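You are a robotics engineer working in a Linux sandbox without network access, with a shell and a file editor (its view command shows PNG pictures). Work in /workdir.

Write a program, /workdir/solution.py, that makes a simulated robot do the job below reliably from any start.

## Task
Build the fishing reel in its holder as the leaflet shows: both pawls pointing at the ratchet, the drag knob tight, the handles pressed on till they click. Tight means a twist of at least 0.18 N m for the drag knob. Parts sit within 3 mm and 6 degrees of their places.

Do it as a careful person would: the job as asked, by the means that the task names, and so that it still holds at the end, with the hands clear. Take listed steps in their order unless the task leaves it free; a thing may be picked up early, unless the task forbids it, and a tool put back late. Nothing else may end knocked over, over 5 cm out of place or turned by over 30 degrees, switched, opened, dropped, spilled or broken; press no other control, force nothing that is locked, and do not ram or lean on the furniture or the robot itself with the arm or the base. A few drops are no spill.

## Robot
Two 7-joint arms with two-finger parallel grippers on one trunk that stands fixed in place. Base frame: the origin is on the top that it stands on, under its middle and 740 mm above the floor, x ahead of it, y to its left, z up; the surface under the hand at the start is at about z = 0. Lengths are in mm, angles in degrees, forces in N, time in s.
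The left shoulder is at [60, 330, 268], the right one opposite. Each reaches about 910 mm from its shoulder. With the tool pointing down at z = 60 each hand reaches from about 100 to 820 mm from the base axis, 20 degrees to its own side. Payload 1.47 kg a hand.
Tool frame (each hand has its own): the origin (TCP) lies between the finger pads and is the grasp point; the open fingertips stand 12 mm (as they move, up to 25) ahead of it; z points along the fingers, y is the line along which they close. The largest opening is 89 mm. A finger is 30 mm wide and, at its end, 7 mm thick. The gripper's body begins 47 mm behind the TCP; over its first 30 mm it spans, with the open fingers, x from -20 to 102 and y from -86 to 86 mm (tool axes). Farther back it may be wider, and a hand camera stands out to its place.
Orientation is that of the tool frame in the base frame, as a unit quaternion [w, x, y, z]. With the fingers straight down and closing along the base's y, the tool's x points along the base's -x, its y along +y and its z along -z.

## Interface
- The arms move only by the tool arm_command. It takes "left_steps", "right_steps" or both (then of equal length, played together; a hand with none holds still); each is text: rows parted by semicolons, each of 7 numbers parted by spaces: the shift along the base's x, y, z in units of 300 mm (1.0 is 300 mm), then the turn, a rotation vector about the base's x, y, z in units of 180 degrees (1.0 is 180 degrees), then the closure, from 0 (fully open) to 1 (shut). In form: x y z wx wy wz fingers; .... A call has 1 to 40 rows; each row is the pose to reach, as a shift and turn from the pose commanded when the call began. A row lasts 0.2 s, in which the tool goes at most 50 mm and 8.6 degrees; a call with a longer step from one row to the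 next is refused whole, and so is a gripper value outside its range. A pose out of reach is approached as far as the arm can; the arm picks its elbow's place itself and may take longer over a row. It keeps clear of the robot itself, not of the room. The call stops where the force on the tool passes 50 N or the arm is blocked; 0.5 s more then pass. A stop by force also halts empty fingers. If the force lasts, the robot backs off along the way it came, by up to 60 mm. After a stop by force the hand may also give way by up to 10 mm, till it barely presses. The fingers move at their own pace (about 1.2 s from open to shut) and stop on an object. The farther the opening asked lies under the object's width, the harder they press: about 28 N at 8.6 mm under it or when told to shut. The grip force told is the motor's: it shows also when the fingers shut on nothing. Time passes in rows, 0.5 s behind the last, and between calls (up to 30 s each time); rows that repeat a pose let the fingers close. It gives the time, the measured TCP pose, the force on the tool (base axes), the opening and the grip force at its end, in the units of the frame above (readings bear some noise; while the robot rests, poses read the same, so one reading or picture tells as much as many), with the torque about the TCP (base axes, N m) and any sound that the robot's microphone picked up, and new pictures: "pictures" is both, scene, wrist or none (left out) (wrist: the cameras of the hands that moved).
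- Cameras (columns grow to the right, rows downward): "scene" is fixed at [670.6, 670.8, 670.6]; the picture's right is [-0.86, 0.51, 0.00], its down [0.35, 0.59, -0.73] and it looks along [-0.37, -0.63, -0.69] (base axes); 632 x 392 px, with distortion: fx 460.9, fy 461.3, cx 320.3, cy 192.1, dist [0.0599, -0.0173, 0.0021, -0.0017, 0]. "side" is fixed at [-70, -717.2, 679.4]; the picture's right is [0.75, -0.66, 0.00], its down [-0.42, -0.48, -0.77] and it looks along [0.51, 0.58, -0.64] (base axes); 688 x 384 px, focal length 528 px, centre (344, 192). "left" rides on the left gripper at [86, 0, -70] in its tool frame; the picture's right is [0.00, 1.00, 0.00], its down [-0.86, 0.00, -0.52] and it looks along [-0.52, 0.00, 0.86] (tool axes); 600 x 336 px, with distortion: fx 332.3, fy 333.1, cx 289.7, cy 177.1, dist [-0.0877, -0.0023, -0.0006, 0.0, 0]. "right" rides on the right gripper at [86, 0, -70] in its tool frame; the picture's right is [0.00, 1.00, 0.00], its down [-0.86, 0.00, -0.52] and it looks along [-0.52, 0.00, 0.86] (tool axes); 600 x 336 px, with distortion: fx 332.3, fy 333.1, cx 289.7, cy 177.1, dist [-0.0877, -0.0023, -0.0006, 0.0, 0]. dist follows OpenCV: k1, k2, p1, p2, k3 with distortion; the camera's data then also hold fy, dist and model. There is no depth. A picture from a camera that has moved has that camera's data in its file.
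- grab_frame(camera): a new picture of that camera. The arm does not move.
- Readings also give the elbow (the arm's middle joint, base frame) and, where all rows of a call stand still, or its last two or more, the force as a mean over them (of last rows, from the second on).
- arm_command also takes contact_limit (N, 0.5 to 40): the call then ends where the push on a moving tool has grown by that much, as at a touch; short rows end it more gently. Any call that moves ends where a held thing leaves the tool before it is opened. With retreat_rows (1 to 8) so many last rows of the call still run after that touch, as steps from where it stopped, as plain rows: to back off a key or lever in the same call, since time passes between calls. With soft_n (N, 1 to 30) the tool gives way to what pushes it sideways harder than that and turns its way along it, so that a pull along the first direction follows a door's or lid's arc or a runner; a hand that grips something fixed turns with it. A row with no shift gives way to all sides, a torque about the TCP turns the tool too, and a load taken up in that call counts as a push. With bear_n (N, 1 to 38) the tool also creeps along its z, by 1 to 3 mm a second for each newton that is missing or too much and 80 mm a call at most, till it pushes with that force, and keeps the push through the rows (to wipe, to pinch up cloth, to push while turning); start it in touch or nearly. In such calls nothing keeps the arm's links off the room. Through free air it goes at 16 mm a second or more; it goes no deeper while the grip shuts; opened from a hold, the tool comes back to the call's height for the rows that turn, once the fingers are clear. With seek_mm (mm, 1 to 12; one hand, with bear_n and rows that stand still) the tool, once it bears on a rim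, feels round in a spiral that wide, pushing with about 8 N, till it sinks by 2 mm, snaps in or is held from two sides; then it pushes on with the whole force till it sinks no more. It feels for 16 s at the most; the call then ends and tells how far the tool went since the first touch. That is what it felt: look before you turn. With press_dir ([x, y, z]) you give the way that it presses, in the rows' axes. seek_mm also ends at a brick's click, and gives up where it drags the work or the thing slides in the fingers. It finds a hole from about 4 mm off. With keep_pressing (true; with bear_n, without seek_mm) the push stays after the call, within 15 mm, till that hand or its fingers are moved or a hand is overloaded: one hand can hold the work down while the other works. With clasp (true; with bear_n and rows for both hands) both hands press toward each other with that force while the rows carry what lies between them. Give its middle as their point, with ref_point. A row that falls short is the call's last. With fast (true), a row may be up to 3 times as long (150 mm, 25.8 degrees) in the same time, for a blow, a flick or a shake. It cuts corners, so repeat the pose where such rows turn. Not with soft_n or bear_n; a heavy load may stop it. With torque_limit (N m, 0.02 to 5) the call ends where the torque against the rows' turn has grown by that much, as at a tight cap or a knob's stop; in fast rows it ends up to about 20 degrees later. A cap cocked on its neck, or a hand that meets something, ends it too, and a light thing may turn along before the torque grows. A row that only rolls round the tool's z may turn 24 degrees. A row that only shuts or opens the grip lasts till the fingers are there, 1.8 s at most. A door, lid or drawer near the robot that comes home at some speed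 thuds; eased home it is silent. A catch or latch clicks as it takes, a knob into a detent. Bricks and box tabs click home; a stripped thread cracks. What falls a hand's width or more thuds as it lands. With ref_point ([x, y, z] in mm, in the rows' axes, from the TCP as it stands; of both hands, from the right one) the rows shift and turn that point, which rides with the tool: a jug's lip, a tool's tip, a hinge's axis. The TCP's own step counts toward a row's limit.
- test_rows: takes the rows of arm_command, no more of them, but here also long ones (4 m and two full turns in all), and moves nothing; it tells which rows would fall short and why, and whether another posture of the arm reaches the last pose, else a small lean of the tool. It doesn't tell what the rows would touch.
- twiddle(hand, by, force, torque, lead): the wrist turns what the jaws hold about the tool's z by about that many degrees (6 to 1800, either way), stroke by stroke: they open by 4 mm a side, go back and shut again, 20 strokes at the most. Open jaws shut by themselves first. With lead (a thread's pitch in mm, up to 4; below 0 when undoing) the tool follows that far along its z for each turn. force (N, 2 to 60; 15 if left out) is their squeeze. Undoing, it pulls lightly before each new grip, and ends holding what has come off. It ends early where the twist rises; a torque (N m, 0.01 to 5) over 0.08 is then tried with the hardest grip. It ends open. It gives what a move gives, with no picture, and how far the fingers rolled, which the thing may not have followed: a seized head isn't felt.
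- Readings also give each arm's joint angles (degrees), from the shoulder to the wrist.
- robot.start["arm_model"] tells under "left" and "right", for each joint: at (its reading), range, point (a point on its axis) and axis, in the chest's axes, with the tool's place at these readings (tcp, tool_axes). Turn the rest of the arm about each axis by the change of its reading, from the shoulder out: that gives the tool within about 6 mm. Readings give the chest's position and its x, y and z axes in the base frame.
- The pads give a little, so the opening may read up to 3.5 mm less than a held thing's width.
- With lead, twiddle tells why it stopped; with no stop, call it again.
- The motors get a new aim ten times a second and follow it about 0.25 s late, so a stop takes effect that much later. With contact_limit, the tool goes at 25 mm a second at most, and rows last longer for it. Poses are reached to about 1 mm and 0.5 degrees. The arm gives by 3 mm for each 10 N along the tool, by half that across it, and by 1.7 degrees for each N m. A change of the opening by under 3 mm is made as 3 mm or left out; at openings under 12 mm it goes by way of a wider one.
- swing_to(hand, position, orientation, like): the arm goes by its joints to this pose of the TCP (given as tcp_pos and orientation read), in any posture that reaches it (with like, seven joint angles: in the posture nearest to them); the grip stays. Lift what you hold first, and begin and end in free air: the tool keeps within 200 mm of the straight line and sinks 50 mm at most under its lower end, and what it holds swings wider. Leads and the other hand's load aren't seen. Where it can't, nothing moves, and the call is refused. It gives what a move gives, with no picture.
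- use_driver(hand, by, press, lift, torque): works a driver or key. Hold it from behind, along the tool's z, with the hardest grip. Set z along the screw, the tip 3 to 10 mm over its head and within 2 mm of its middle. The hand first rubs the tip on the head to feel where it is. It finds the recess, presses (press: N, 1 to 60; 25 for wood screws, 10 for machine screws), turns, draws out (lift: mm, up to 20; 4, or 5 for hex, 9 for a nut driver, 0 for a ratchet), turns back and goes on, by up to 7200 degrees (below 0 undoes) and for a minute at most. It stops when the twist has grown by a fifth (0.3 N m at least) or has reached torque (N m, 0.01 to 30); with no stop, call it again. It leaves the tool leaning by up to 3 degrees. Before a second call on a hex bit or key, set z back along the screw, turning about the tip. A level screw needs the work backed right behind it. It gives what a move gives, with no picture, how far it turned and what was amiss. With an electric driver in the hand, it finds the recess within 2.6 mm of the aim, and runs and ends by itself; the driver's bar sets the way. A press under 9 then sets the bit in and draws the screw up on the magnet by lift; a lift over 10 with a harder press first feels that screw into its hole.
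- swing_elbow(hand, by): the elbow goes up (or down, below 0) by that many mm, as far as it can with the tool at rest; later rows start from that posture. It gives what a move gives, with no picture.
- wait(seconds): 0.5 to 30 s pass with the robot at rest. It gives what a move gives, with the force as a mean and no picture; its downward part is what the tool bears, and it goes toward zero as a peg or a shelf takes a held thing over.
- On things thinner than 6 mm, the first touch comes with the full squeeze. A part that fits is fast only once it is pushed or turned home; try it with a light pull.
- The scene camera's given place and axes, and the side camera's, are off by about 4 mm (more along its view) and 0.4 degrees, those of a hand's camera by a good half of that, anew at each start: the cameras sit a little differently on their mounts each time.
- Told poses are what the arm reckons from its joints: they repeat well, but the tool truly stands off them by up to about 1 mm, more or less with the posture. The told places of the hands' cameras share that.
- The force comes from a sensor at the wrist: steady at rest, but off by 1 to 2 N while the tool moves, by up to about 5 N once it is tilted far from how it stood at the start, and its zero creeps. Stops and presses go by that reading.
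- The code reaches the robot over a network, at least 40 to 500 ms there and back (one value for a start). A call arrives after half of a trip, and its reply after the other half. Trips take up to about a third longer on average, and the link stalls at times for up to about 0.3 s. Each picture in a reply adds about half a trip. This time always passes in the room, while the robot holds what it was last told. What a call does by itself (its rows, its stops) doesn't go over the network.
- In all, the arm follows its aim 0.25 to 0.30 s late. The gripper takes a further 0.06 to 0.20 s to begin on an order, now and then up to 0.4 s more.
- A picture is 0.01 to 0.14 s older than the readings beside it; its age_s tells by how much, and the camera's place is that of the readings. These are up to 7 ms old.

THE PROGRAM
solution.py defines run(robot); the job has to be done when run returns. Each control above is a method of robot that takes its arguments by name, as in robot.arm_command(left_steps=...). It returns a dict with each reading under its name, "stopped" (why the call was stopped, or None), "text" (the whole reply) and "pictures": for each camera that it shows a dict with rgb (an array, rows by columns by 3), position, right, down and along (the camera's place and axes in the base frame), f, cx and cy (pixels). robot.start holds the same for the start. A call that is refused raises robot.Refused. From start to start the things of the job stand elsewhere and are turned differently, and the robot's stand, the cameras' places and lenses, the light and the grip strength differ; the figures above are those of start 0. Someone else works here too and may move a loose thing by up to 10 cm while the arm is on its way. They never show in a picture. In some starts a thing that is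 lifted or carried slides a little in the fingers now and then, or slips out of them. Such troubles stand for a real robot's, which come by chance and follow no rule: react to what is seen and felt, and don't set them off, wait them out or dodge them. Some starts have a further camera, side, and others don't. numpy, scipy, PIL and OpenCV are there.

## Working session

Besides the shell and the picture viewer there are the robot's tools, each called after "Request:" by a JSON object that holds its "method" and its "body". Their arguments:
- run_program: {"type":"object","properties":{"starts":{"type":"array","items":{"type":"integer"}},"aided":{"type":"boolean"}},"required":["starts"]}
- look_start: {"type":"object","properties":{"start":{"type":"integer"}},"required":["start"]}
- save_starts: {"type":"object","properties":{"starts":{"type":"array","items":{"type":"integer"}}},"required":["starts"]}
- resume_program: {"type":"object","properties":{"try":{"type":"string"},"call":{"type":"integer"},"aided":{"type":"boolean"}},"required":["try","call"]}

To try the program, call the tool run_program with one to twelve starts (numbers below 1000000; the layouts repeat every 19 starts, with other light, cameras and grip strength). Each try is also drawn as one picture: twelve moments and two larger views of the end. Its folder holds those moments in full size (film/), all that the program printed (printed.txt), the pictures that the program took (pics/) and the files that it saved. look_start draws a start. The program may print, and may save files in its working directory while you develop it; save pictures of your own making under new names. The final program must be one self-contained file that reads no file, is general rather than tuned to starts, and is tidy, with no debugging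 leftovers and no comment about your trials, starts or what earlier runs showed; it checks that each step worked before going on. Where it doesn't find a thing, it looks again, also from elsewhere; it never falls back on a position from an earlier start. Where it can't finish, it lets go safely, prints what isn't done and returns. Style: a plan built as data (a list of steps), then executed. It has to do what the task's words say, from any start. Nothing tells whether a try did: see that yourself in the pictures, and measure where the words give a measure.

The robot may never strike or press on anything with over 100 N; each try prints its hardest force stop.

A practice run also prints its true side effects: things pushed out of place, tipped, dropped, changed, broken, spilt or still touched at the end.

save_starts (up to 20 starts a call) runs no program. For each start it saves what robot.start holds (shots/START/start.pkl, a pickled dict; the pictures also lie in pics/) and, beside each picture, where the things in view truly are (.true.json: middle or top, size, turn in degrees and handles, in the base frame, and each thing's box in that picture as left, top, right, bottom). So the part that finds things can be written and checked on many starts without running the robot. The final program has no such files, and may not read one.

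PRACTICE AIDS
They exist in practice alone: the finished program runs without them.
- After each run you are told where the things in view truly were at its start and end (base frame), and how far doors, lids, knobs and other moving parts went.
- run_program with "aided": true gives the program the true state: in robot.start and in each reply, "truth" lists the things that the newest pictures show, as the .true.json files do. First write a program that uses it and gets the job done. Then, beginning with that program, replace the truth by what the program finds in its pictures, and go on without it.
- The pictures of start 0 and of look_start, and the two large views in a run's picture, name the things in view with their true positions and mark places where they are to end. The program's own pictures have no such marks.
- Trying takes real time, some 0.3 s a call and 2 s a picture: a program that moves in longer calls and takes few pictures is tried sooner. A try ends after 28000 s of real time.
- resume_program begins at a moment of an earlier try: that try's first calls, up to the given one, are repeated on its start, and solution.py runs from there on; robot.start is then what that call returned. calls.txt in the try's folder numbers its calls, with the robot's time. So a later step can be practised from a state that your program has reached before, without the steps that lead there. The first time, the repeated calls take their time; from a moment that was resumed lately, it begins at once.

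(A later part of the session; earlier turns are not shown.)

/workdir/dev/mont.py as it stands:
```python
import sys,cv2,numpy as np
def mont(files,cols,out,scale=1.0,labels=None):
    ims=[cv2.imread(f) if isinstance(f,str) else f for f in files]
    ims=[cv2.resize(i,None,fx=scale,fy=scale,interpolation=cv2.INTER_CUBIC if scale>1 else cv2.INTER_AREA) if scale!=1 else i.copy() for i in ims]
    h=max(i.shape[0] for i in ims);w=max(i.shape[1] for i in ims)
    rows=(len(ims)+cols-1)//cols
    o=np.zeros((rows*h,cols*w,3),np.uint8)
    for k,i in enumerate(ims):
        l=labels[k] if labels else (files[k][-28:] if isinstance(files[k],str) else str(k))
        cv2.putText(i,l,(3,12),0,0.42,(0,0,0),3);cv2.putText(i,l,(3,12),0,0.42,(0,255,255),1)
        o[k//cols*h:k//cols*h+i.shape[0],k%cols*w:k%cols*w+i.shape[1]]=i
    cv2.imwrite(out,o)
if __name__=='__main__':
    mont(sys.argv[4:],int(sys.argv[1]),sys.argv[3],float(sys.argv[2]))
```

```bash
cd /workdir; ls runs; cat runs/011*/printed.txt
```

```text
002_start9
003_start0
004_start0
005_start0
006_start4
007_start3
008_start0
009_start0
010_start0
011_start0
011_start1
011_start10
011_start11
011_start14
011_start15
011_start18
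011_start2
011_start4
011_start5
011_start8
011_start9
right 5.0 2.7 [-0.5 -0.3  0. ] [-79. -34.   0. 136.   0.  78.   1.] [-75.9, -34.1, -2.3, 135.7, -1.2, 78.4, 2.6] None
left 8.6 2.8 [-0.1  0.2  0.5] [  5. -41.   1. 147.  -3.  43.   7.] [4.9, -40.8, 0.7, 146.9, -3.7, 43.0, 7.6] None
left 11.3 1.7 [ 0.2  0.2 -0.6] [ -5. -40.   7. 139. -27.  81.  94.] [-6.7, -40.0, 8.1, 139.6, -26.4, 80.9, 93.9] None
left 13.7 1.6 [-0.4 -0.3 -0.5] [ 69. -66.   4. 155. -21.  72.  55.] [69.4, -66.0, 3.9, 155.0, -21.3, 71.8, 54.9] None
left 16.9 2.1 [-0.1 -0.4 -0.4] [ 42. -32.  -6. 138.  26.  57. -64.] [42.0, -31.6, -5.9, 137.5, 25.8, 57.4, -64.6] None
left 20.2 2.2 [-0.3 -0.3 -0.4] [-79. -34.   0. 136.   0.  78.   1.] [-76.4, -34.3, -1.8, 135.9, -1.0, 78.4, 2.5] None
right 22.6 1.7 [ 0.6  0.1 -0.3] [  5. -41.   1. 147.  -3.  43.   7.] [4.2, -40.5, 1.3, 146.9, -3.1, 42.9, 7.0] None
right 25.2 1.7 [ 0.  -0.3 -0.3] [ -5. -40.   7. 139. -27.  81.  94.] [-6.8, -39.8, 8.0, 139.3, -26.1, 81.0, 93.7] None
right 27.6 1.7 [-0.3 -0.2  0. ] [ 69. -66.   4. 155. -21.  72.  55.] [69.3, -65.9, 3.9, 154.8, -21.2, 72.0, 54.5] None
right 30.9 2.2 [0.4 0.  0.3] [ 42. -32.  -6. 138.  26.  57. -64.] [41.9, -31.7, -5.8, 137.7, 25.9, 57.2, -64.4] None
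right 34.1 2.2 [-0.1  0.  -0.1] [-79. -34.   0. 136.   0.  78.   1.] [-76.5, -34.2, -1.7, 135.8, -0.9, 78.4, 2.2] None
right 5.7 2.9 [-0.5  0.4 -0.1] [-79. -34.   0. 136.   0.  78.   1.] [-76.2, -34.3, -1.9, 135.9, -1.3, 78.4, 2.7] None
left 9.6 2.7 [0.1 0.1 0. ] [  5. -41.   1. 147.  -3.  43.   7.] [4.3, -40.5, 1.0, 146.8, -2.9, 43.1, 6.7] None
left 12.7 1.8 [-0.6 -0.1  0.6] [ -5. -40.   7. 139. -27.  81.  94.] [-6.7, -40.1, 8.0, 139.5, -26.2, 81.1, 94.0] None
left 15.6 1.8 [-0.4  0.  -0.4] [ 69. -66.   4. 155. -21.  72.  55.] [69.5, -65.9, 4.0, 154.9, -21.5, 72.0, 55.3] None
left 19.4 2.3 [ 0.2  0.1 -0.3] [ 42. -32.  -6. 138.  26.  57. -64.] [41.8, -31.5, -5.7, 137.4, 25.7, 57.5, -64.1] None
left 23.4 2.6 [-0.7 -0.4  0.2] [-79. -34.  -0. 136.  -0.  78.   1.] [-76.3, -34.4, -1.9, 135.9, -1.1, 78.4, 2.4] None
right 26.0 1.8 [-0.2  0.4  0.5] [  5. -41.   1. 147.  -3.  43.   7.] [4.1, -40.7, 1.4, 146.8, -3.0, 43.2, 6.8] None
right 29.1 2.0 [-0.2  0.4 -0.2] [ -5. -40.   7. 139. -27.  81.  94.] [-6.8, -40.2, 8.1, 139.6, -26.2, 80.8, 93.9] None
right 32.1 1.8 [-0.3  0.5 -0.1] [ 69. -66.   4. 155. -21.  72.  55.] [69.4, -65.5, 4.0, 154.7, -21.4, 72.0, 54.7] None
right 36.0 2.5 [ 0.1 -0.1 -0.1] [ 42. -32.  -6. 138.  26.  57. -64.] [41.9, -31.8, -5.8, 137.7, 25.7, 57.2, -64.5] None
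right 39.7 2.5 [-0.5  0.   0.1] [-79. -34.   0. 136.   0.  78.   1.] [-76.3, -34.0, -1.9, 135.7, -1.1, 78.5, 2.6] None
right 5.4 2.6 [-0.4 -0.2 -0.4] [-79. -34.   0. 136.   0.  78.   1.] [-76.3, -34.0, -1.8, 135.7, -1.1, 78.4, 2.3] None
left 9.6 3.1 [ 0.2  0.1 -0.6] [  5. -41.   1. 147.  -3.  43.   7.] [4.3, -40.6, 1.2, 147.0, -3.2, 42.8, 7.2] None
left 12.9 2.0 [0.1 0.  0.5] [ -5. -40.   7. 139. -27.  81.  95.] [-6.7, -40.2, 8.0, 139.6, -26.3, 80.8, 93.7] None
left 15.9 1.8 [-0.3 -0.3 -0.3] [ 69. -66.   4. 155. -21.  72.  55.] [69.5, -65.8, 3.9, 154.8, -21.5, 72.0, 55.3] None
left 19.8 2.4 [0.2 0.  0. ] [ 42. -32.  -6. 138.  26.  57. -64.] [42.0, -31.7, -5.8, 137.6, 25.6, 57.2, -64.4] None
left 23.8 2.7 [-0.2 -0.3  0.3] [-79. -34.   0. 136.   0.  78.   1.] [-76.4, -34.4, -1.8, 135.9, -0.9, 78.3, 2.5] None
right 26.5 1.8 [-0.1  0.9  0. ] [  5. -41.   1. 147.  -3.  43.   7.] [4.3, -40.6, 1.3, 146.8, -3.3, 43.1, 7.2] None
right 29.7 2.1 [-0.1  0.2  0. ] [ -5. -40.   7. 139. -27.  81.  94.] [-6.6, -40.0, 7.9, 139.4, -26.2, 81.0, 93.9] None
right 32.7 1.8 [0.  0.  0.4] [ 69. -66.   4. 155. -21.  72.  55.] [69.5, -65.5, 4.1, 154.6, -21.6, 72.2, 55.1] None
right 36.6 2.2 [0.2 0.2 0. ] [ 42. -32.  -6. 138.  26.  57. -64.] [42.0, -31.7, -5.9, 137.6, 25.9, 57.2, -64.5] None
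right 40.6 2.4 [-0.5  0.  -0.1] [-79. -34.   0. 136.   0.  78.   1.] [-76.5, -34.2, -1.8, 135.8, -0.9, 78.4, 2.1] None
right 5.2 2.7 [-0.2  0.1 -0.6] [-79. -34.  -0. 136.  -0.  78.   1.] [-76.3, -34.4, -1.9, 136.0, -1.0, 78.2, 2.4] None
left 8.9 2.8 [-0.5  0.4 -0.2] [  5. -41.   1. 147.  -3.  43.   7.] [3.7, -40.8, 1.5, 147.0, -2.3, 42.9, 6.4] None
left 11.8 1.8 [ 0.   0.2 -0.5] [ -5. -40.   7. 139. -27.  81.  94.] [-6.7, -40.1, 8.0, 139.7, -26.4, 80.8, 93.7] None
left 14.5 1.7 [-0.1 -0.4  0.2] [ 69. -66.   4. 155. -21.  72.  55.] [69.5, -65.8, 3.8, 154.8, -21.4, 71.9, 54.7] None
left 17.9 2.3 [ 0.2 -0.4  0.1] [ 42. -32.  -6. 138.  26.  57. -64.] [41.9, -31.8, -5.7, 137.7, 25.8, 57.0, -64.4] None
left 21.4 2.3 [-0.7  0.  -0.5] [-79. -34.  -0. 136.  -0.  78.   1.] [-76.2, -34.2, -2.1, 135.9, -1.0, 78.3, 2.4] None
right 23.9 1.7 [0. 1. 0.] [  5. -41.   1. 147.  -3.  43.   7.] [4.4, -40.7, 1.2, 147.0, -3.2, 42.8, 7.4] None
right 26.8 1.7 [ 0.  -0.1  0.1] [ -5. -40.   7. 139. -27.  81.  94.] [-6.8, -40.2, 8.0, 139.6, -26.2, 80.7, 94.0] None
right 29.5 1.8 [ 0.2  0.5 -0.1] [ 69. -66.   4. 155. -21.  72.  55.] [69.4, -65.7, 4.0, 154.8, -21.5, 71.9, 54.9] None
right 33.0 2.2 [ 0.2 -0.1  0.1] [ 42. -32.  -6. 138.  26.  57. -64.] [42.0, -31.7, -5.9, 137.6, 25.6, 57.3, -64.6] None
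right 36.5 2.4 [-0.9 -0.1 -0.4] [-79. -34.  -0. 136.  -0.  78.   1.] [-76.4, -34.1, -1.9, 135.8, -1.0, 78.4, 2.2] None
right 5.4 2.7 [-0.6  0.6 -0.2] [-79. -34.  -0. 136.  -0.  78.   1.] [-76.5, -34.3, -1.8, 135.9, -0.9, 78.4, 2.2] None
left 9.6 2.9 [-0.3 -0.4  0.4] [  5. -41.   1. 147.  -3.  43.   7.] [4.3, -40.8, 1.2, 147.0, -2.8, 43.0, 6.8] None
left 12.8 1.9 [-0.6  0.1  0.2] [ -5. -40.   7. 139. -27.  81.  94.] [-6.6, -40.0, 7.9, 139.4, -26.2, 81.0, 93.9] None
left 15.7 1.8 [-0.5 -0.5  0.5] [ 69. -66.   4. 155. -21.  72.  55.] [69.4, -65.6, 4.0, 154.6, -21.4, 72.1, 54.9] None
left 19.4 2.3 [ 0.7  0.  -0.3] [ 42. -32.  -6. 138.  26.  57. -64.] [42.0, -31.5, -5.9, 137.5, 25.6, 57.4, -64.2] None
left 23.5 2.7 [-0.4  0.   0.1] [-79. -34.  -0. 136.  -0.  78.   1.] [-76.4, -34.1, -1.8, 135.7, -1.0, 78.4, 2.3] None
right 26.1 1.8 [ 0.3  0.4 -0.1] [  5. -41.   1. 147.  -3.  43.   7.] [4.4, -40.6, 1.1, 146.9, -3.2, 42.8, 7.2] None
right 29.3 1.8 [0.  0.2 0.5] [ -5. -40.   7. 139. -27.  81.  95.] [-6.7, -40.1, 8.0, 139.5, -26.2, 80.9, 94.1] None
right 32.4 1.9 [-0.5  0.   0.2] [ 69. -66.   4. 155. -21.  72.  55.] [69.5, -65.9, 3.9, 154.9, -21.4, 72.0, 54.9] None
right 36.2 2.3 [ 0.3  0.1 -0.2] [ 42. -32.  -6. 138.  26.  57. -64.] [41.9, -31.5, -5.9, 137.5, 25.9, 57.5, -64.7] None
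right 40.2 2.5 [-0.2 -0.1  0. ] [-79. -34.  -0. 136.  -0.  78.   1.] [-76.3, -34.2, -1.9, 135.8, -1.1, 78.3, 2.5] None
right 5.4 2.8 [ 0.   0.  -0.6] [-79. -34.   0. 136.   0.  78.   1.] [-76.4, -34.3, -1.8, 135.9, -1.0, 78.2, 2.4] None
left 9.1 2.7 [-0.3 -0.2 -0.7] [  5. -41.   1. 147.  -3.  43.   7.] [3.5, -40.7, 1.7, 147.1, -2.0, 42.8, 6.2] None
left 11.7 1.6 [-0.3  0.2 -0.2] [ -5. -40.   7. 139. -27.  81.  94.] [-6.6, -39.9, 7.8, 139.4, -26.2, 81.0, 93.7] None
left 14.2 1.6 [-0.4 -0.6 -0.2] [ 69. -66.   4. 155. -21.  72.  55.] [69.4, -65.7, 4.0, 154.8, -21.4, 71.9, 54.7] None
left 17.5 2.2 [-0.2  0.3  0.2] [ 42. -32.  -6. 138.  26.  57. -64.] [41.9, -31.7, -5.9, 137.5, 25.7, 57.4, -64.3] None
left 20.7 2.3 [-0.7  0.2  0.3] [-79. -34.  -0. 136.   0.  78.   1.] [-76.4, -34.2, -2.0, 135.7, -0.9, 78.5, 2.1] None
right 23.1 1.7 [0.1 0.1 0.1] [  5. -41.   1. 147.  -3.  43.   7.] [4.2, -40.6, 1.2, 146.9, -2.8, 43.0, 6.9] None
right 25.9 1.8 [-0.4 -0.4 -0.1] [ -5. -40.   7. 139. -27.  81.  94.] [-6.7, -39.9, 7.9, 139.4, -26.3, 81.0, 94.0] None
right 28.4 1.7 [-0.4  0.   0.4] [ 69. -66.   4. 155. -21.  72.  55.] [69.3, -65.8, 4.1, 154.8, -21.3, 72.0, 55.0] None
right 31.7 2.2 [-0.1  0.2  0.2] [ 42. -32.  -6. 138.  26.  57. -64.] [41.7, -31.6, -5.6, 137.5, 26.0, 57.5, -64.5] None
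right 35.0 2.3 [-0.4 -0.2 -0.1] [-79. -34.   0. 136.   0.  78.   1.] [-76.5, -34.2, -1.9, 135.8, -0.9, 78.4, 2.4] None
right 5.6 2.7 [-0.8  0.1  0.1] [-79. -34.   0. 136.  -0.  78.   1.] [-76.0, -34.2, -2.3, 135.8, -1.0, 78.4, 2.2] None
left 9.4 2.9 [-0.2 -0.2 -0.4] [  5. -41.   1. 147.  -3.  43.   7.] [4.1, -40.7, 1.2, 147.0, -2.6, 42.8, 6.6] None
left 12.8 2.0 [0.4 0.2 0.5] [ -5. -40.   7. 139. -27.  81.  94.] [-6.6, -39.7, 7.9, 139.2, -26.3, 81.1, 94.0] None
left 16.1 2.0 [ 0.  -0.3 -0.5] [ 69. -66.   4. 155. -21.  72.  55.] [69.5, -65.6, 4.1, 154.8, -21.7, 72.0, 55.2] None
left 20.1 2.5 [0.5 0.1 0.3] [ 42. -32.  -6. 138.  26.  57. -64.] [42.0, -31.6, -6.1, 137.5, 25.9, 57.4, -64.8] None
left 24.2 2.6 [-0.7 -0.2 -0.3] [-79. -34.   0. 136.   0.  78.   1.] [-76.2, -34.3, -2.1, 135.9, -1.0, 78.3, 2.4] None
right 26.9 1.8 [-0.1  0.7  0. ] [  5. -41.   1. 147.  -3.  43.   7.] [4.1, -40.7, 1.5, 147.0, -3.1, 42.9, 7.3] None
right 30.3 2.0 [-0.1 -0.3 -0.3] [ -5. -40.   7. 139. -27.  81.  94.] [-6.8, -40.0, 7.9, 139.5, -26.1, 80.8, 93.7] None
right 33.6 1.9 [-0.5  0.   0. ] [ 69. -66.   4. 155. -21.  72.  55.] [69.4, -65.9, 3.9, 154.9, -21.3, 71.9, 54.7] None
right 37.6 2.3 [ 0.1 -0.2  0. ] [ 42. -32.  -6. 138.  26.  57. -64.] [42.0, -31.6, -5.9, 137.5, 25.7, 57.4, -64.4] None
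right 41.7 2.4 [-0.5  0.  -0.1] [-79. -34.   0. 136.  -0.  78.   1.] [-76.3, -34.3, -1.8, 135.9, -1.1, 78.3, 2.3] None
right 5.4 2.6 [-0.5 -0.2 -0.2] [-79. -34.   0. 136.   0.  78.   1.] [-76.0, -34.2, -2.2, 135.9, -1.1, 78.3, 2.4] None
left 9.1 2.6 [-0.1  0.1 -0.3] [  5. -41.   1. 147.  -3.  43.   7.] [3.8, -40.7, 1.5, 147.0, -2.5, 42.8, 6.4] None
left 12.2 1.9 [0.  0.3 0.2] [ -5. -40.   7. 139. -27.  81.  94.] [-6.9, -39.9, 8.1, 139.3, -26.0, 81.0, 93.8] None
left 15.2 1.9 [ 0.  -0.1 -0.2] [ 69. -66.   4. 155. -21.  72.  55.] [69.5, -65.9, 3.8, 154.9, -21.4, 71.9, 54.6] None
left 19.0 2.3 [0.6 0.1 0. ] [ 42. -32.  -6. 138.  26.  57. -64.] [42.0, -31.6, -5.9, 137.5, 25.8, 57.3, -64.3] None
left 22.8 2.4 [-0.4  0.1 -0.1] [-79. -34.   0. 136.   0.  78.   1.] [-76.2, -34.2, -2.1, 135.8, -1.0, 78.4, 2.3] None
right 25.4 1.7 [0.5 0.2 0.3] [  5. -41.   1. 147.  -3.  43.   7.] [4.2, -40.5, 1.3, 146.7, -3.2, 43.1, 7.1] None
right 28.5 1.9 [-0.2 -0.3 -0.2] [ -5. -40.   7. 139. -27.  81.  94.] [-6.9, -40.0, 8.1, 139.6, -26.2, 80.8, 93.9] None
right 31.5 2.0 [-0.2  0.8 -0.1] [ 69. -66.   4. 155. -21.  72.  55.] [69.4, -65.8, 4.0, 154.9, -21.5, 71.8, 54.8] None
right 35.2 2.4 [ 0.   0.2 -0.5] [ 42. -32.  -6. 138.  26.  57. -64.] [41.8, -31.7, -5.5, 137.6, 25.5, 57.2, -64.0] None
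right 39.0 2.4 [-0.6  0.6  0.2] [-79. -34.   0. 136.   0.  78.   1.] [-76.4, -34.2, -1.8, 135.8, -1.0, 78.5, 2.4] None
right 5.5 2.7 [-0.1  0.4  0.2] [-79. -34.  -0. 136.  -0.  78.   1.] [-75.9, -34.3, -2.0, 135.8, -1.3, 78.4, 2.7] None
left 9.6 2.9 [-0.1 -0.2  0.2] [  5. -41.   1. 147.  -3.  43.   7.] [4.4, -40.7, 1.0, 146.9, -3.0, 42.9, 6.9] None
left 12.4 1.8 [ 0.7  0.2 -0.2] [ -5. -40.   7. 139. -27.  81.  94.] [-6.5, -39.9, 7.9, 139.5, -26.4, 80.9, 94.0] None
left 15.0 1.7 [-0.2 -0.1 -0.3] [ 69. -66.   4. 155. -21.  72.  55.] [69.1, -65.8, 4.2, 154.9, -21.3, 71.8, 55.0] None
left 18.5 2.1 [ 0.5 -0.2  0.4] [ 42. -32.  -6. 138.  26.  57. -64.] [41.9, -31.6, -5.6, 137.4, 25.4, 57.2, -63.9] None
left 21.9 2.3 [-0.7  0.1  0.1] [-79. -34.  -0. 136.   0.  78.   1.] [-76.4, -34.1, -2.0, 135.7, -0.9, 78.5, 2.4] None
right 24.4 1.7 [0.2 0.2 0.1] [  5. -41.   1. 147.  -3.  43.   7.] [4.4, -40.6, 1.1, 146.9, -3.2, 42.9, 7.1] None
right 27.2 1.8 [ 0.2 -0.6  0.1] [ -5. -40.   7. 139. -27.  81.  94.] [-6.8, -40.0, 7.9, 139.5, -26.2, 80.8, 93.7] None
right 29.8 1.8 [-0.2  0.  -0.3] [ 69. -66.   4. 155. -21.  72.  55.] [69.7, -66.0, 3.7, 154.9, -21.5, 71.9, 55.0] None
right 33.2 2.1 [ 0.6  0.4 -0.5] [ 42. -32.  -6. 138.  26.  57. -64.] [42.1, -31.5, -6.0, 137.5, 25.8, 57.3, -64.2] None
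right 36.6 2.3 [-0.1 -0.1 -0.1] [-79. -34.  -0. 136.  -0.  78.   1.] [-76.2, -34.1, -1.9, 135.7, -1.1, 78.5, 2.5] None
right 5.2 2.6 [-0.9  0.  -0.3] [-79. -34.  -0. 136.  -0.  78.   1.] [-76.4, -34.2, -1.8, 135.8, -1.2, 78.4, 2.4] None
left 8.1 2.4 [-0.1 -0.1 -0.3] [  5. -41.   1. 147.  -3.  43.   7.] [4.3, -40.7, 1.1, 147.0, -3.2, 42.9, 7.1] None
left 10.9 1.6 [-0.2  0.5  0.1] [ -5. -40.   7. 139. -27.  81.  94.] [-6.8, -40.0, 8.0, 139.5, -26.3, 80.9, 93.9] None
left 13.4 1.7 [ 0.1 -0.4 -0.1] [ 69. -66.   4. 155. -21.  72.  55.] [69.3, -65.8, 4.0, 154.8, -21.4, 71.9, 54.9] None
left 16.8 2.2 [0.3 0.  0.6] [ 42. -32.  -6. 138.  26.  57. -64.] [42.3, -31.6, -6.2, 137.5, 25.7, 57.4, -64.3] None
left 20.3 2.4 [-0.3 -0.8 -0.2] [-79. -34.  -0. 136.  -0.  78.   1.] [-76.1, -34.4, -2.0, 136.0, -1.2, 78.3, 2.4] None
right 22.7 1.8 [-0.1  0.8 -0.1] [  5. -41.   1. 147.  -3.  43.   7.] [4.2, -40.7, 1.4, 147.0, -3.2, 42.9, 7.0] None
right 25.5 1.8 [ 0.4 -0.5  0.4] [ -5. -40.   7. 139. -27.  81.  95.] [-6.5, -40.1, 7.8, 139.5, -26.4, 80.8, 93.9] None
right 28.0 1.7 [-0.1 -0.1  0.2] [ 69. -66.   4. 155. -21.  72.  55.] [69.3, -65.8, 4.1, 154.8, -21.5, 72.0, 54.8] None
right 31.4 2.2 [ 0.  -0.4  0.1] [ 42. -32.  -6. 138.  26.  57. -64.] [42.0, -31.7, -5.9, 137.5, 25.6, 57.4, -64.2] None
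right 34.8 2.4 [-0.6  0.  -0.2] [-79. -34.  -0. 136.  -0.  78.   1.] [-76.3, -34.2, -1.9, 135.8, -1.1, 78.4, 2.4] None
right 5.8 3.0 [-0.4  0.2  0.1] [-79. -34.  -0. 136.  -0.  78.   1.] [-76.3, -34.4, -1.9, 135.9, -1.0, 78.3, 2.2] None
left 10.2 3.1 [0.  0.  0.3] [  5. -41.   1. 147.  -3.  43.   7.] [4.3, -40.7, 1.1, 147.0, -2.9, 42.8, 7.0] None
left 13.6 2.0 [ 0.2 -0.3  0.2] [ -5. -40.   7. 139. -27.  81.  94.] [-6.6, -39.9, 7.9, 139.4, -26.2, 81.0, 93.9] None
left 17.0 2.0 [-0.6 -0.6  0.1] [ 69. -66.   4. 155. -21.  72.  55.] [68.8, -65.7, 4.3, 154.7, -20.9, 71.8, 54.5] None
left 21.1 2.4 [ 0.4  0.1 -0.1] [ 42. -32.  -6. 138.  26.  57. -64.] [42.1, -31.6, -6.0, 137.6, 25.7, 57.2, -64.3] None
left 25.2 2.5 [-1.  -0.3  0. ] [-79. -34.  -0. 136.  -0.  78.   1.] [-76.5, -34.4, -1.9, 136.0, -0.9, 78.3, 2.3] None
right 27.9 1.8 [ 0.4  0.5 -0.2] [  5. -41.   1. 147.  -3.  43.   7.] [4.3, -40.4, 1.2, 146.7, -3.1, 43.1, 7.3] None
right 31.4 2.0 [0.2 0.1 0.2] [ -5. -40.   7. 139. -27.  81.  94.] [-6.6, -40.2, 7.9, 139.6, -26.3, 80.7, 94.0] None
right 34.6 2.0 [-0.1  0.2 -0.1] [ 69. -66.   4. 155. -21.  72.  55.] [69.3, -66.1, 4.0, 155.0, -21.4, 71.7, 54.9] None
right 38.8 2.5 [ 0.1  0.1 -0.2] [ 42. -32.  -6. 138.  26.  57. -64.] [41.9, -31.6, -5.9, 137.6, 25.9, 57.3, -64.6] None
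right 42.9 2.7 [-1.   0.3 -0.1] [-79. -34.  -0. 136.  -0.  78.   1.] [-76.3, -34.3, -1.9, 135.9, -1.1, 78.3, 2.3] None
right 5.1 2.3 [ 0.  -0.2 -0.3] [-79. -34.  -0. 136.  -0.  78.   1.] [-75.8, -34.2, -2.3, 135.8, -1.1, 78.4, 2.6] None
left 9.1 3.1 [0.3 0.  0. ] [  5. -41.   1. 147.  -3.  43.   7.] [4.6, -40.5, 0.9, 146.8, -3.5, 43.1, 7.5] None
left 12.0 1.8 [ 0.1 -0.4  0.1] [ -5. -40.   7. 139. -27.  81.  94.] [-6.8, -39.9, 8.2, 139.4, -26.2, 80.9, 93.9] None
left 14.7 1.7 [-0.3 -0.2  0.1] [ 69. -66.   4. 155. -21.  72.  55.] [69.8, -65.9, 3.5, 154.8, -21.5, 72.0, 54.8] None
left 18.4 2.2 [0.3 0.3 0.1] [ 42. -32.  -6. 138.  26.  57. -64.] [42.1, -31.5, -6.1, 137.4, 25.7, 57.6, -64.3] None
left 21.9 2.4 [-0.2  0.2 -0.3] [-79. -34.  -0. 136.  -0.  78.   1.] [-76.2, -34.1, -2.1, 135.8, -1.0, 78.4, 2.5] None
right 24.4 1.7 [-0.2  0.1  0.2] [  5. -41.   1. 147.  -3.  43.   7.] [4.2, -40.7, 1.3, 147.0, -3.0, 42.9, 7.0] None
right 27.3 1.8 [0.3 0.1 0. ] [ -5. -40.   7. 139. -27.  81.  94.] [-6.7, -40.1, 8.0, 139.6, -26.2, 80.7, 93.7] None
right 30.0 1.7 [ 0.2  0.2 -0.3] [ 69. -66.   4. 155. -21.  72.  55.] [69.4, -65.7, 3.8, 154.8, -21.4, 71.9, 54.8] None
right 33.6 2.3 [0.3 0.1 0.3] [ 42. -32.  -6. 138.  26.  57. -64.] [42.0, -31.7, -5.8, 137.5, 25.5, 57.3, -64.2] None
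right 37.1 2.3 [-1.   0.1 -0.2] [-79. -34.  -0. 136.  -0.  78.   1.] [-76.3, -34.4, -1.9, 135.9, -1.1, 78.3, 2.4] None
```

```bash
cd /workdir && python - <<'EOF'
import sys,pickle;sys.path.insert(0,'dev')
from mont import mont
ims=[];lab=[]
for k,idx in ((9,(0,1,2,3,6,7)),(15,(2,6,7)),(10,(0,4,5))):
    S=pickle.load(open(f'runs/011_start{k}/shots.pkl','rb'))
    ims+=[S[i]['pic']['rgb'][...,::-1] for i in idx];lab+=[f'{k}/{i}' for i in idx]
mont(ims,3,'dev/a.png',0.85,lab)
EOF
```

```text
(no output)
```

View /workdir/dev/a.png

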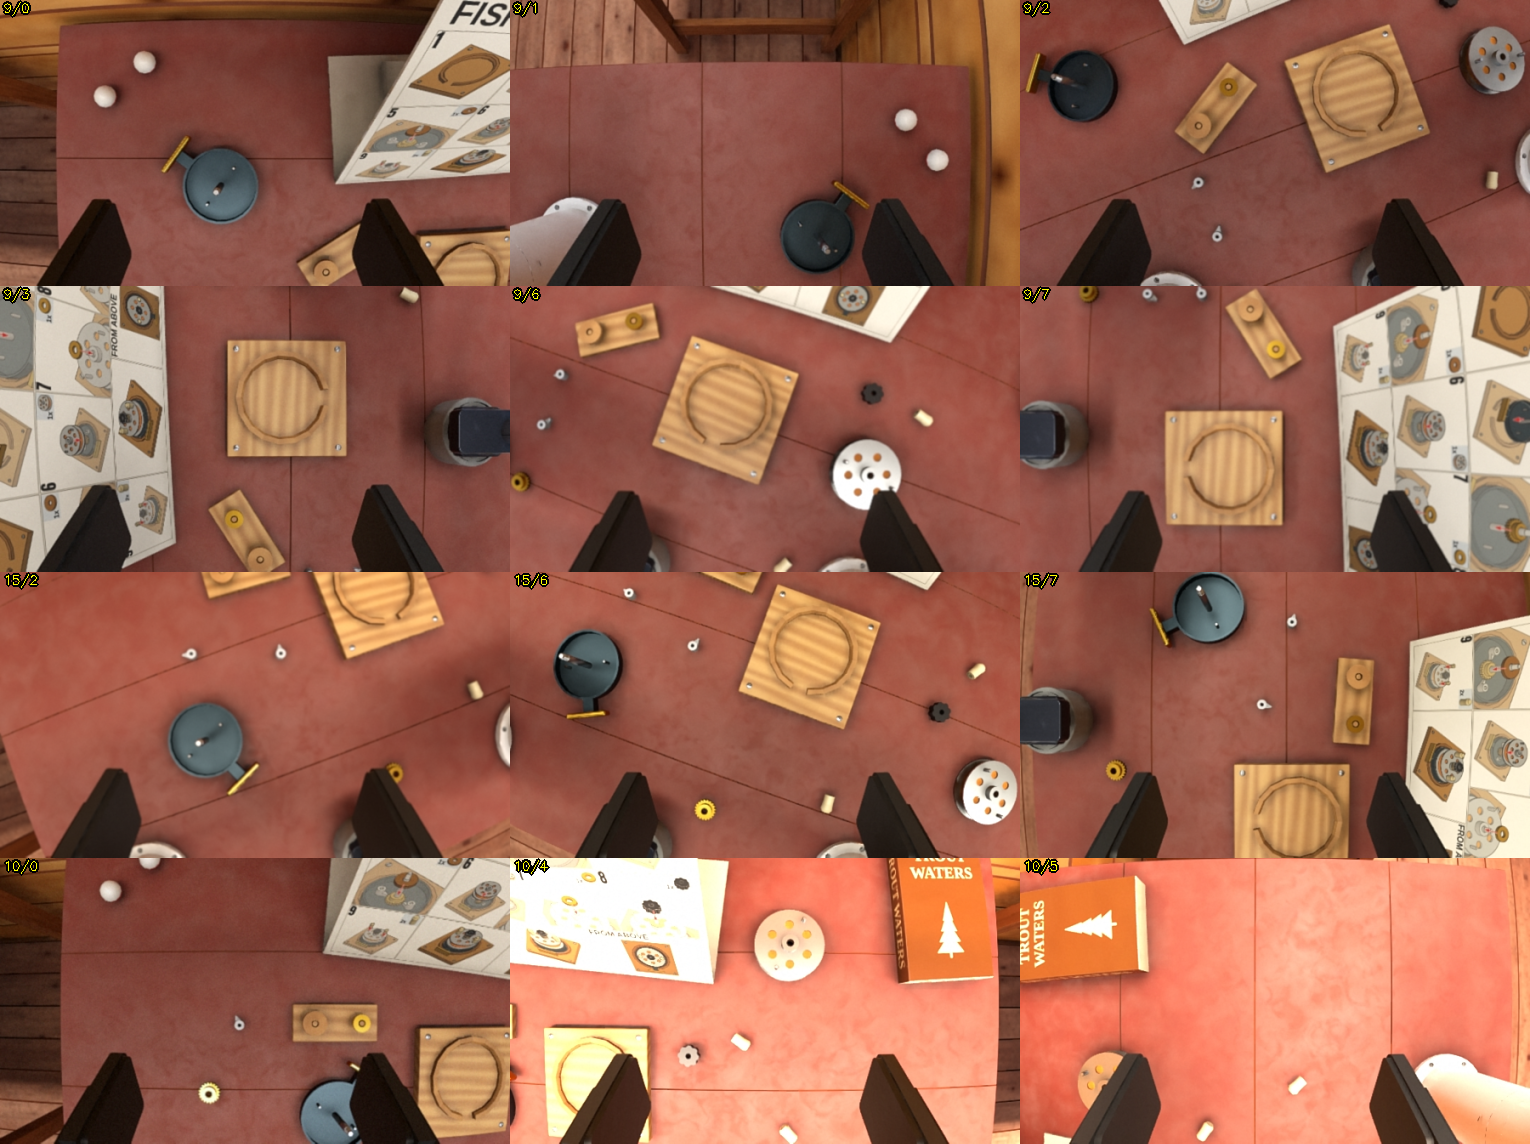

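```bash
cd /workdir && python - <<'EOF'
import sys,pickle,cv2,numpy as np;sys.path.insert(0,'dev')
from mont import mont
ims=[];lab=[]
for k,idx in ((9,(6,)),(15,(2,)),(10,(4,5)),(0,(0,4)),(1,(6,)),(2,(2,)),(4,(4,)),(5,(3,)),(8,(4,)),(11,(0,)),(14,(6,)),(18,(6,))):
    S=pickle.load(open(f'runs/011_start{k}/shots.pkl','rb'))
    for i in idx:
        im=S[i]['pic']['rgb'];L=np.log(cv2.GaussianBlur(im.astype(np.float32),(0,0),0.7)+6)
        s=L[...,0]+L[...,2]-2*L[...,1];t=np.percentile(s[:230],65)
        f=np.clip(1-s/t,0,1)
        ims+=[im[...,::-1],cv2.cvtColor((f*255).astype(np.uint8),cv2.COLOR_GRAY2BGR)];lab+=[f'{k}/{i}','%.2f'%t]
mont(ims,4,'dev/a.png',0.62,lab)
EOF
```

```text
(no output)
```

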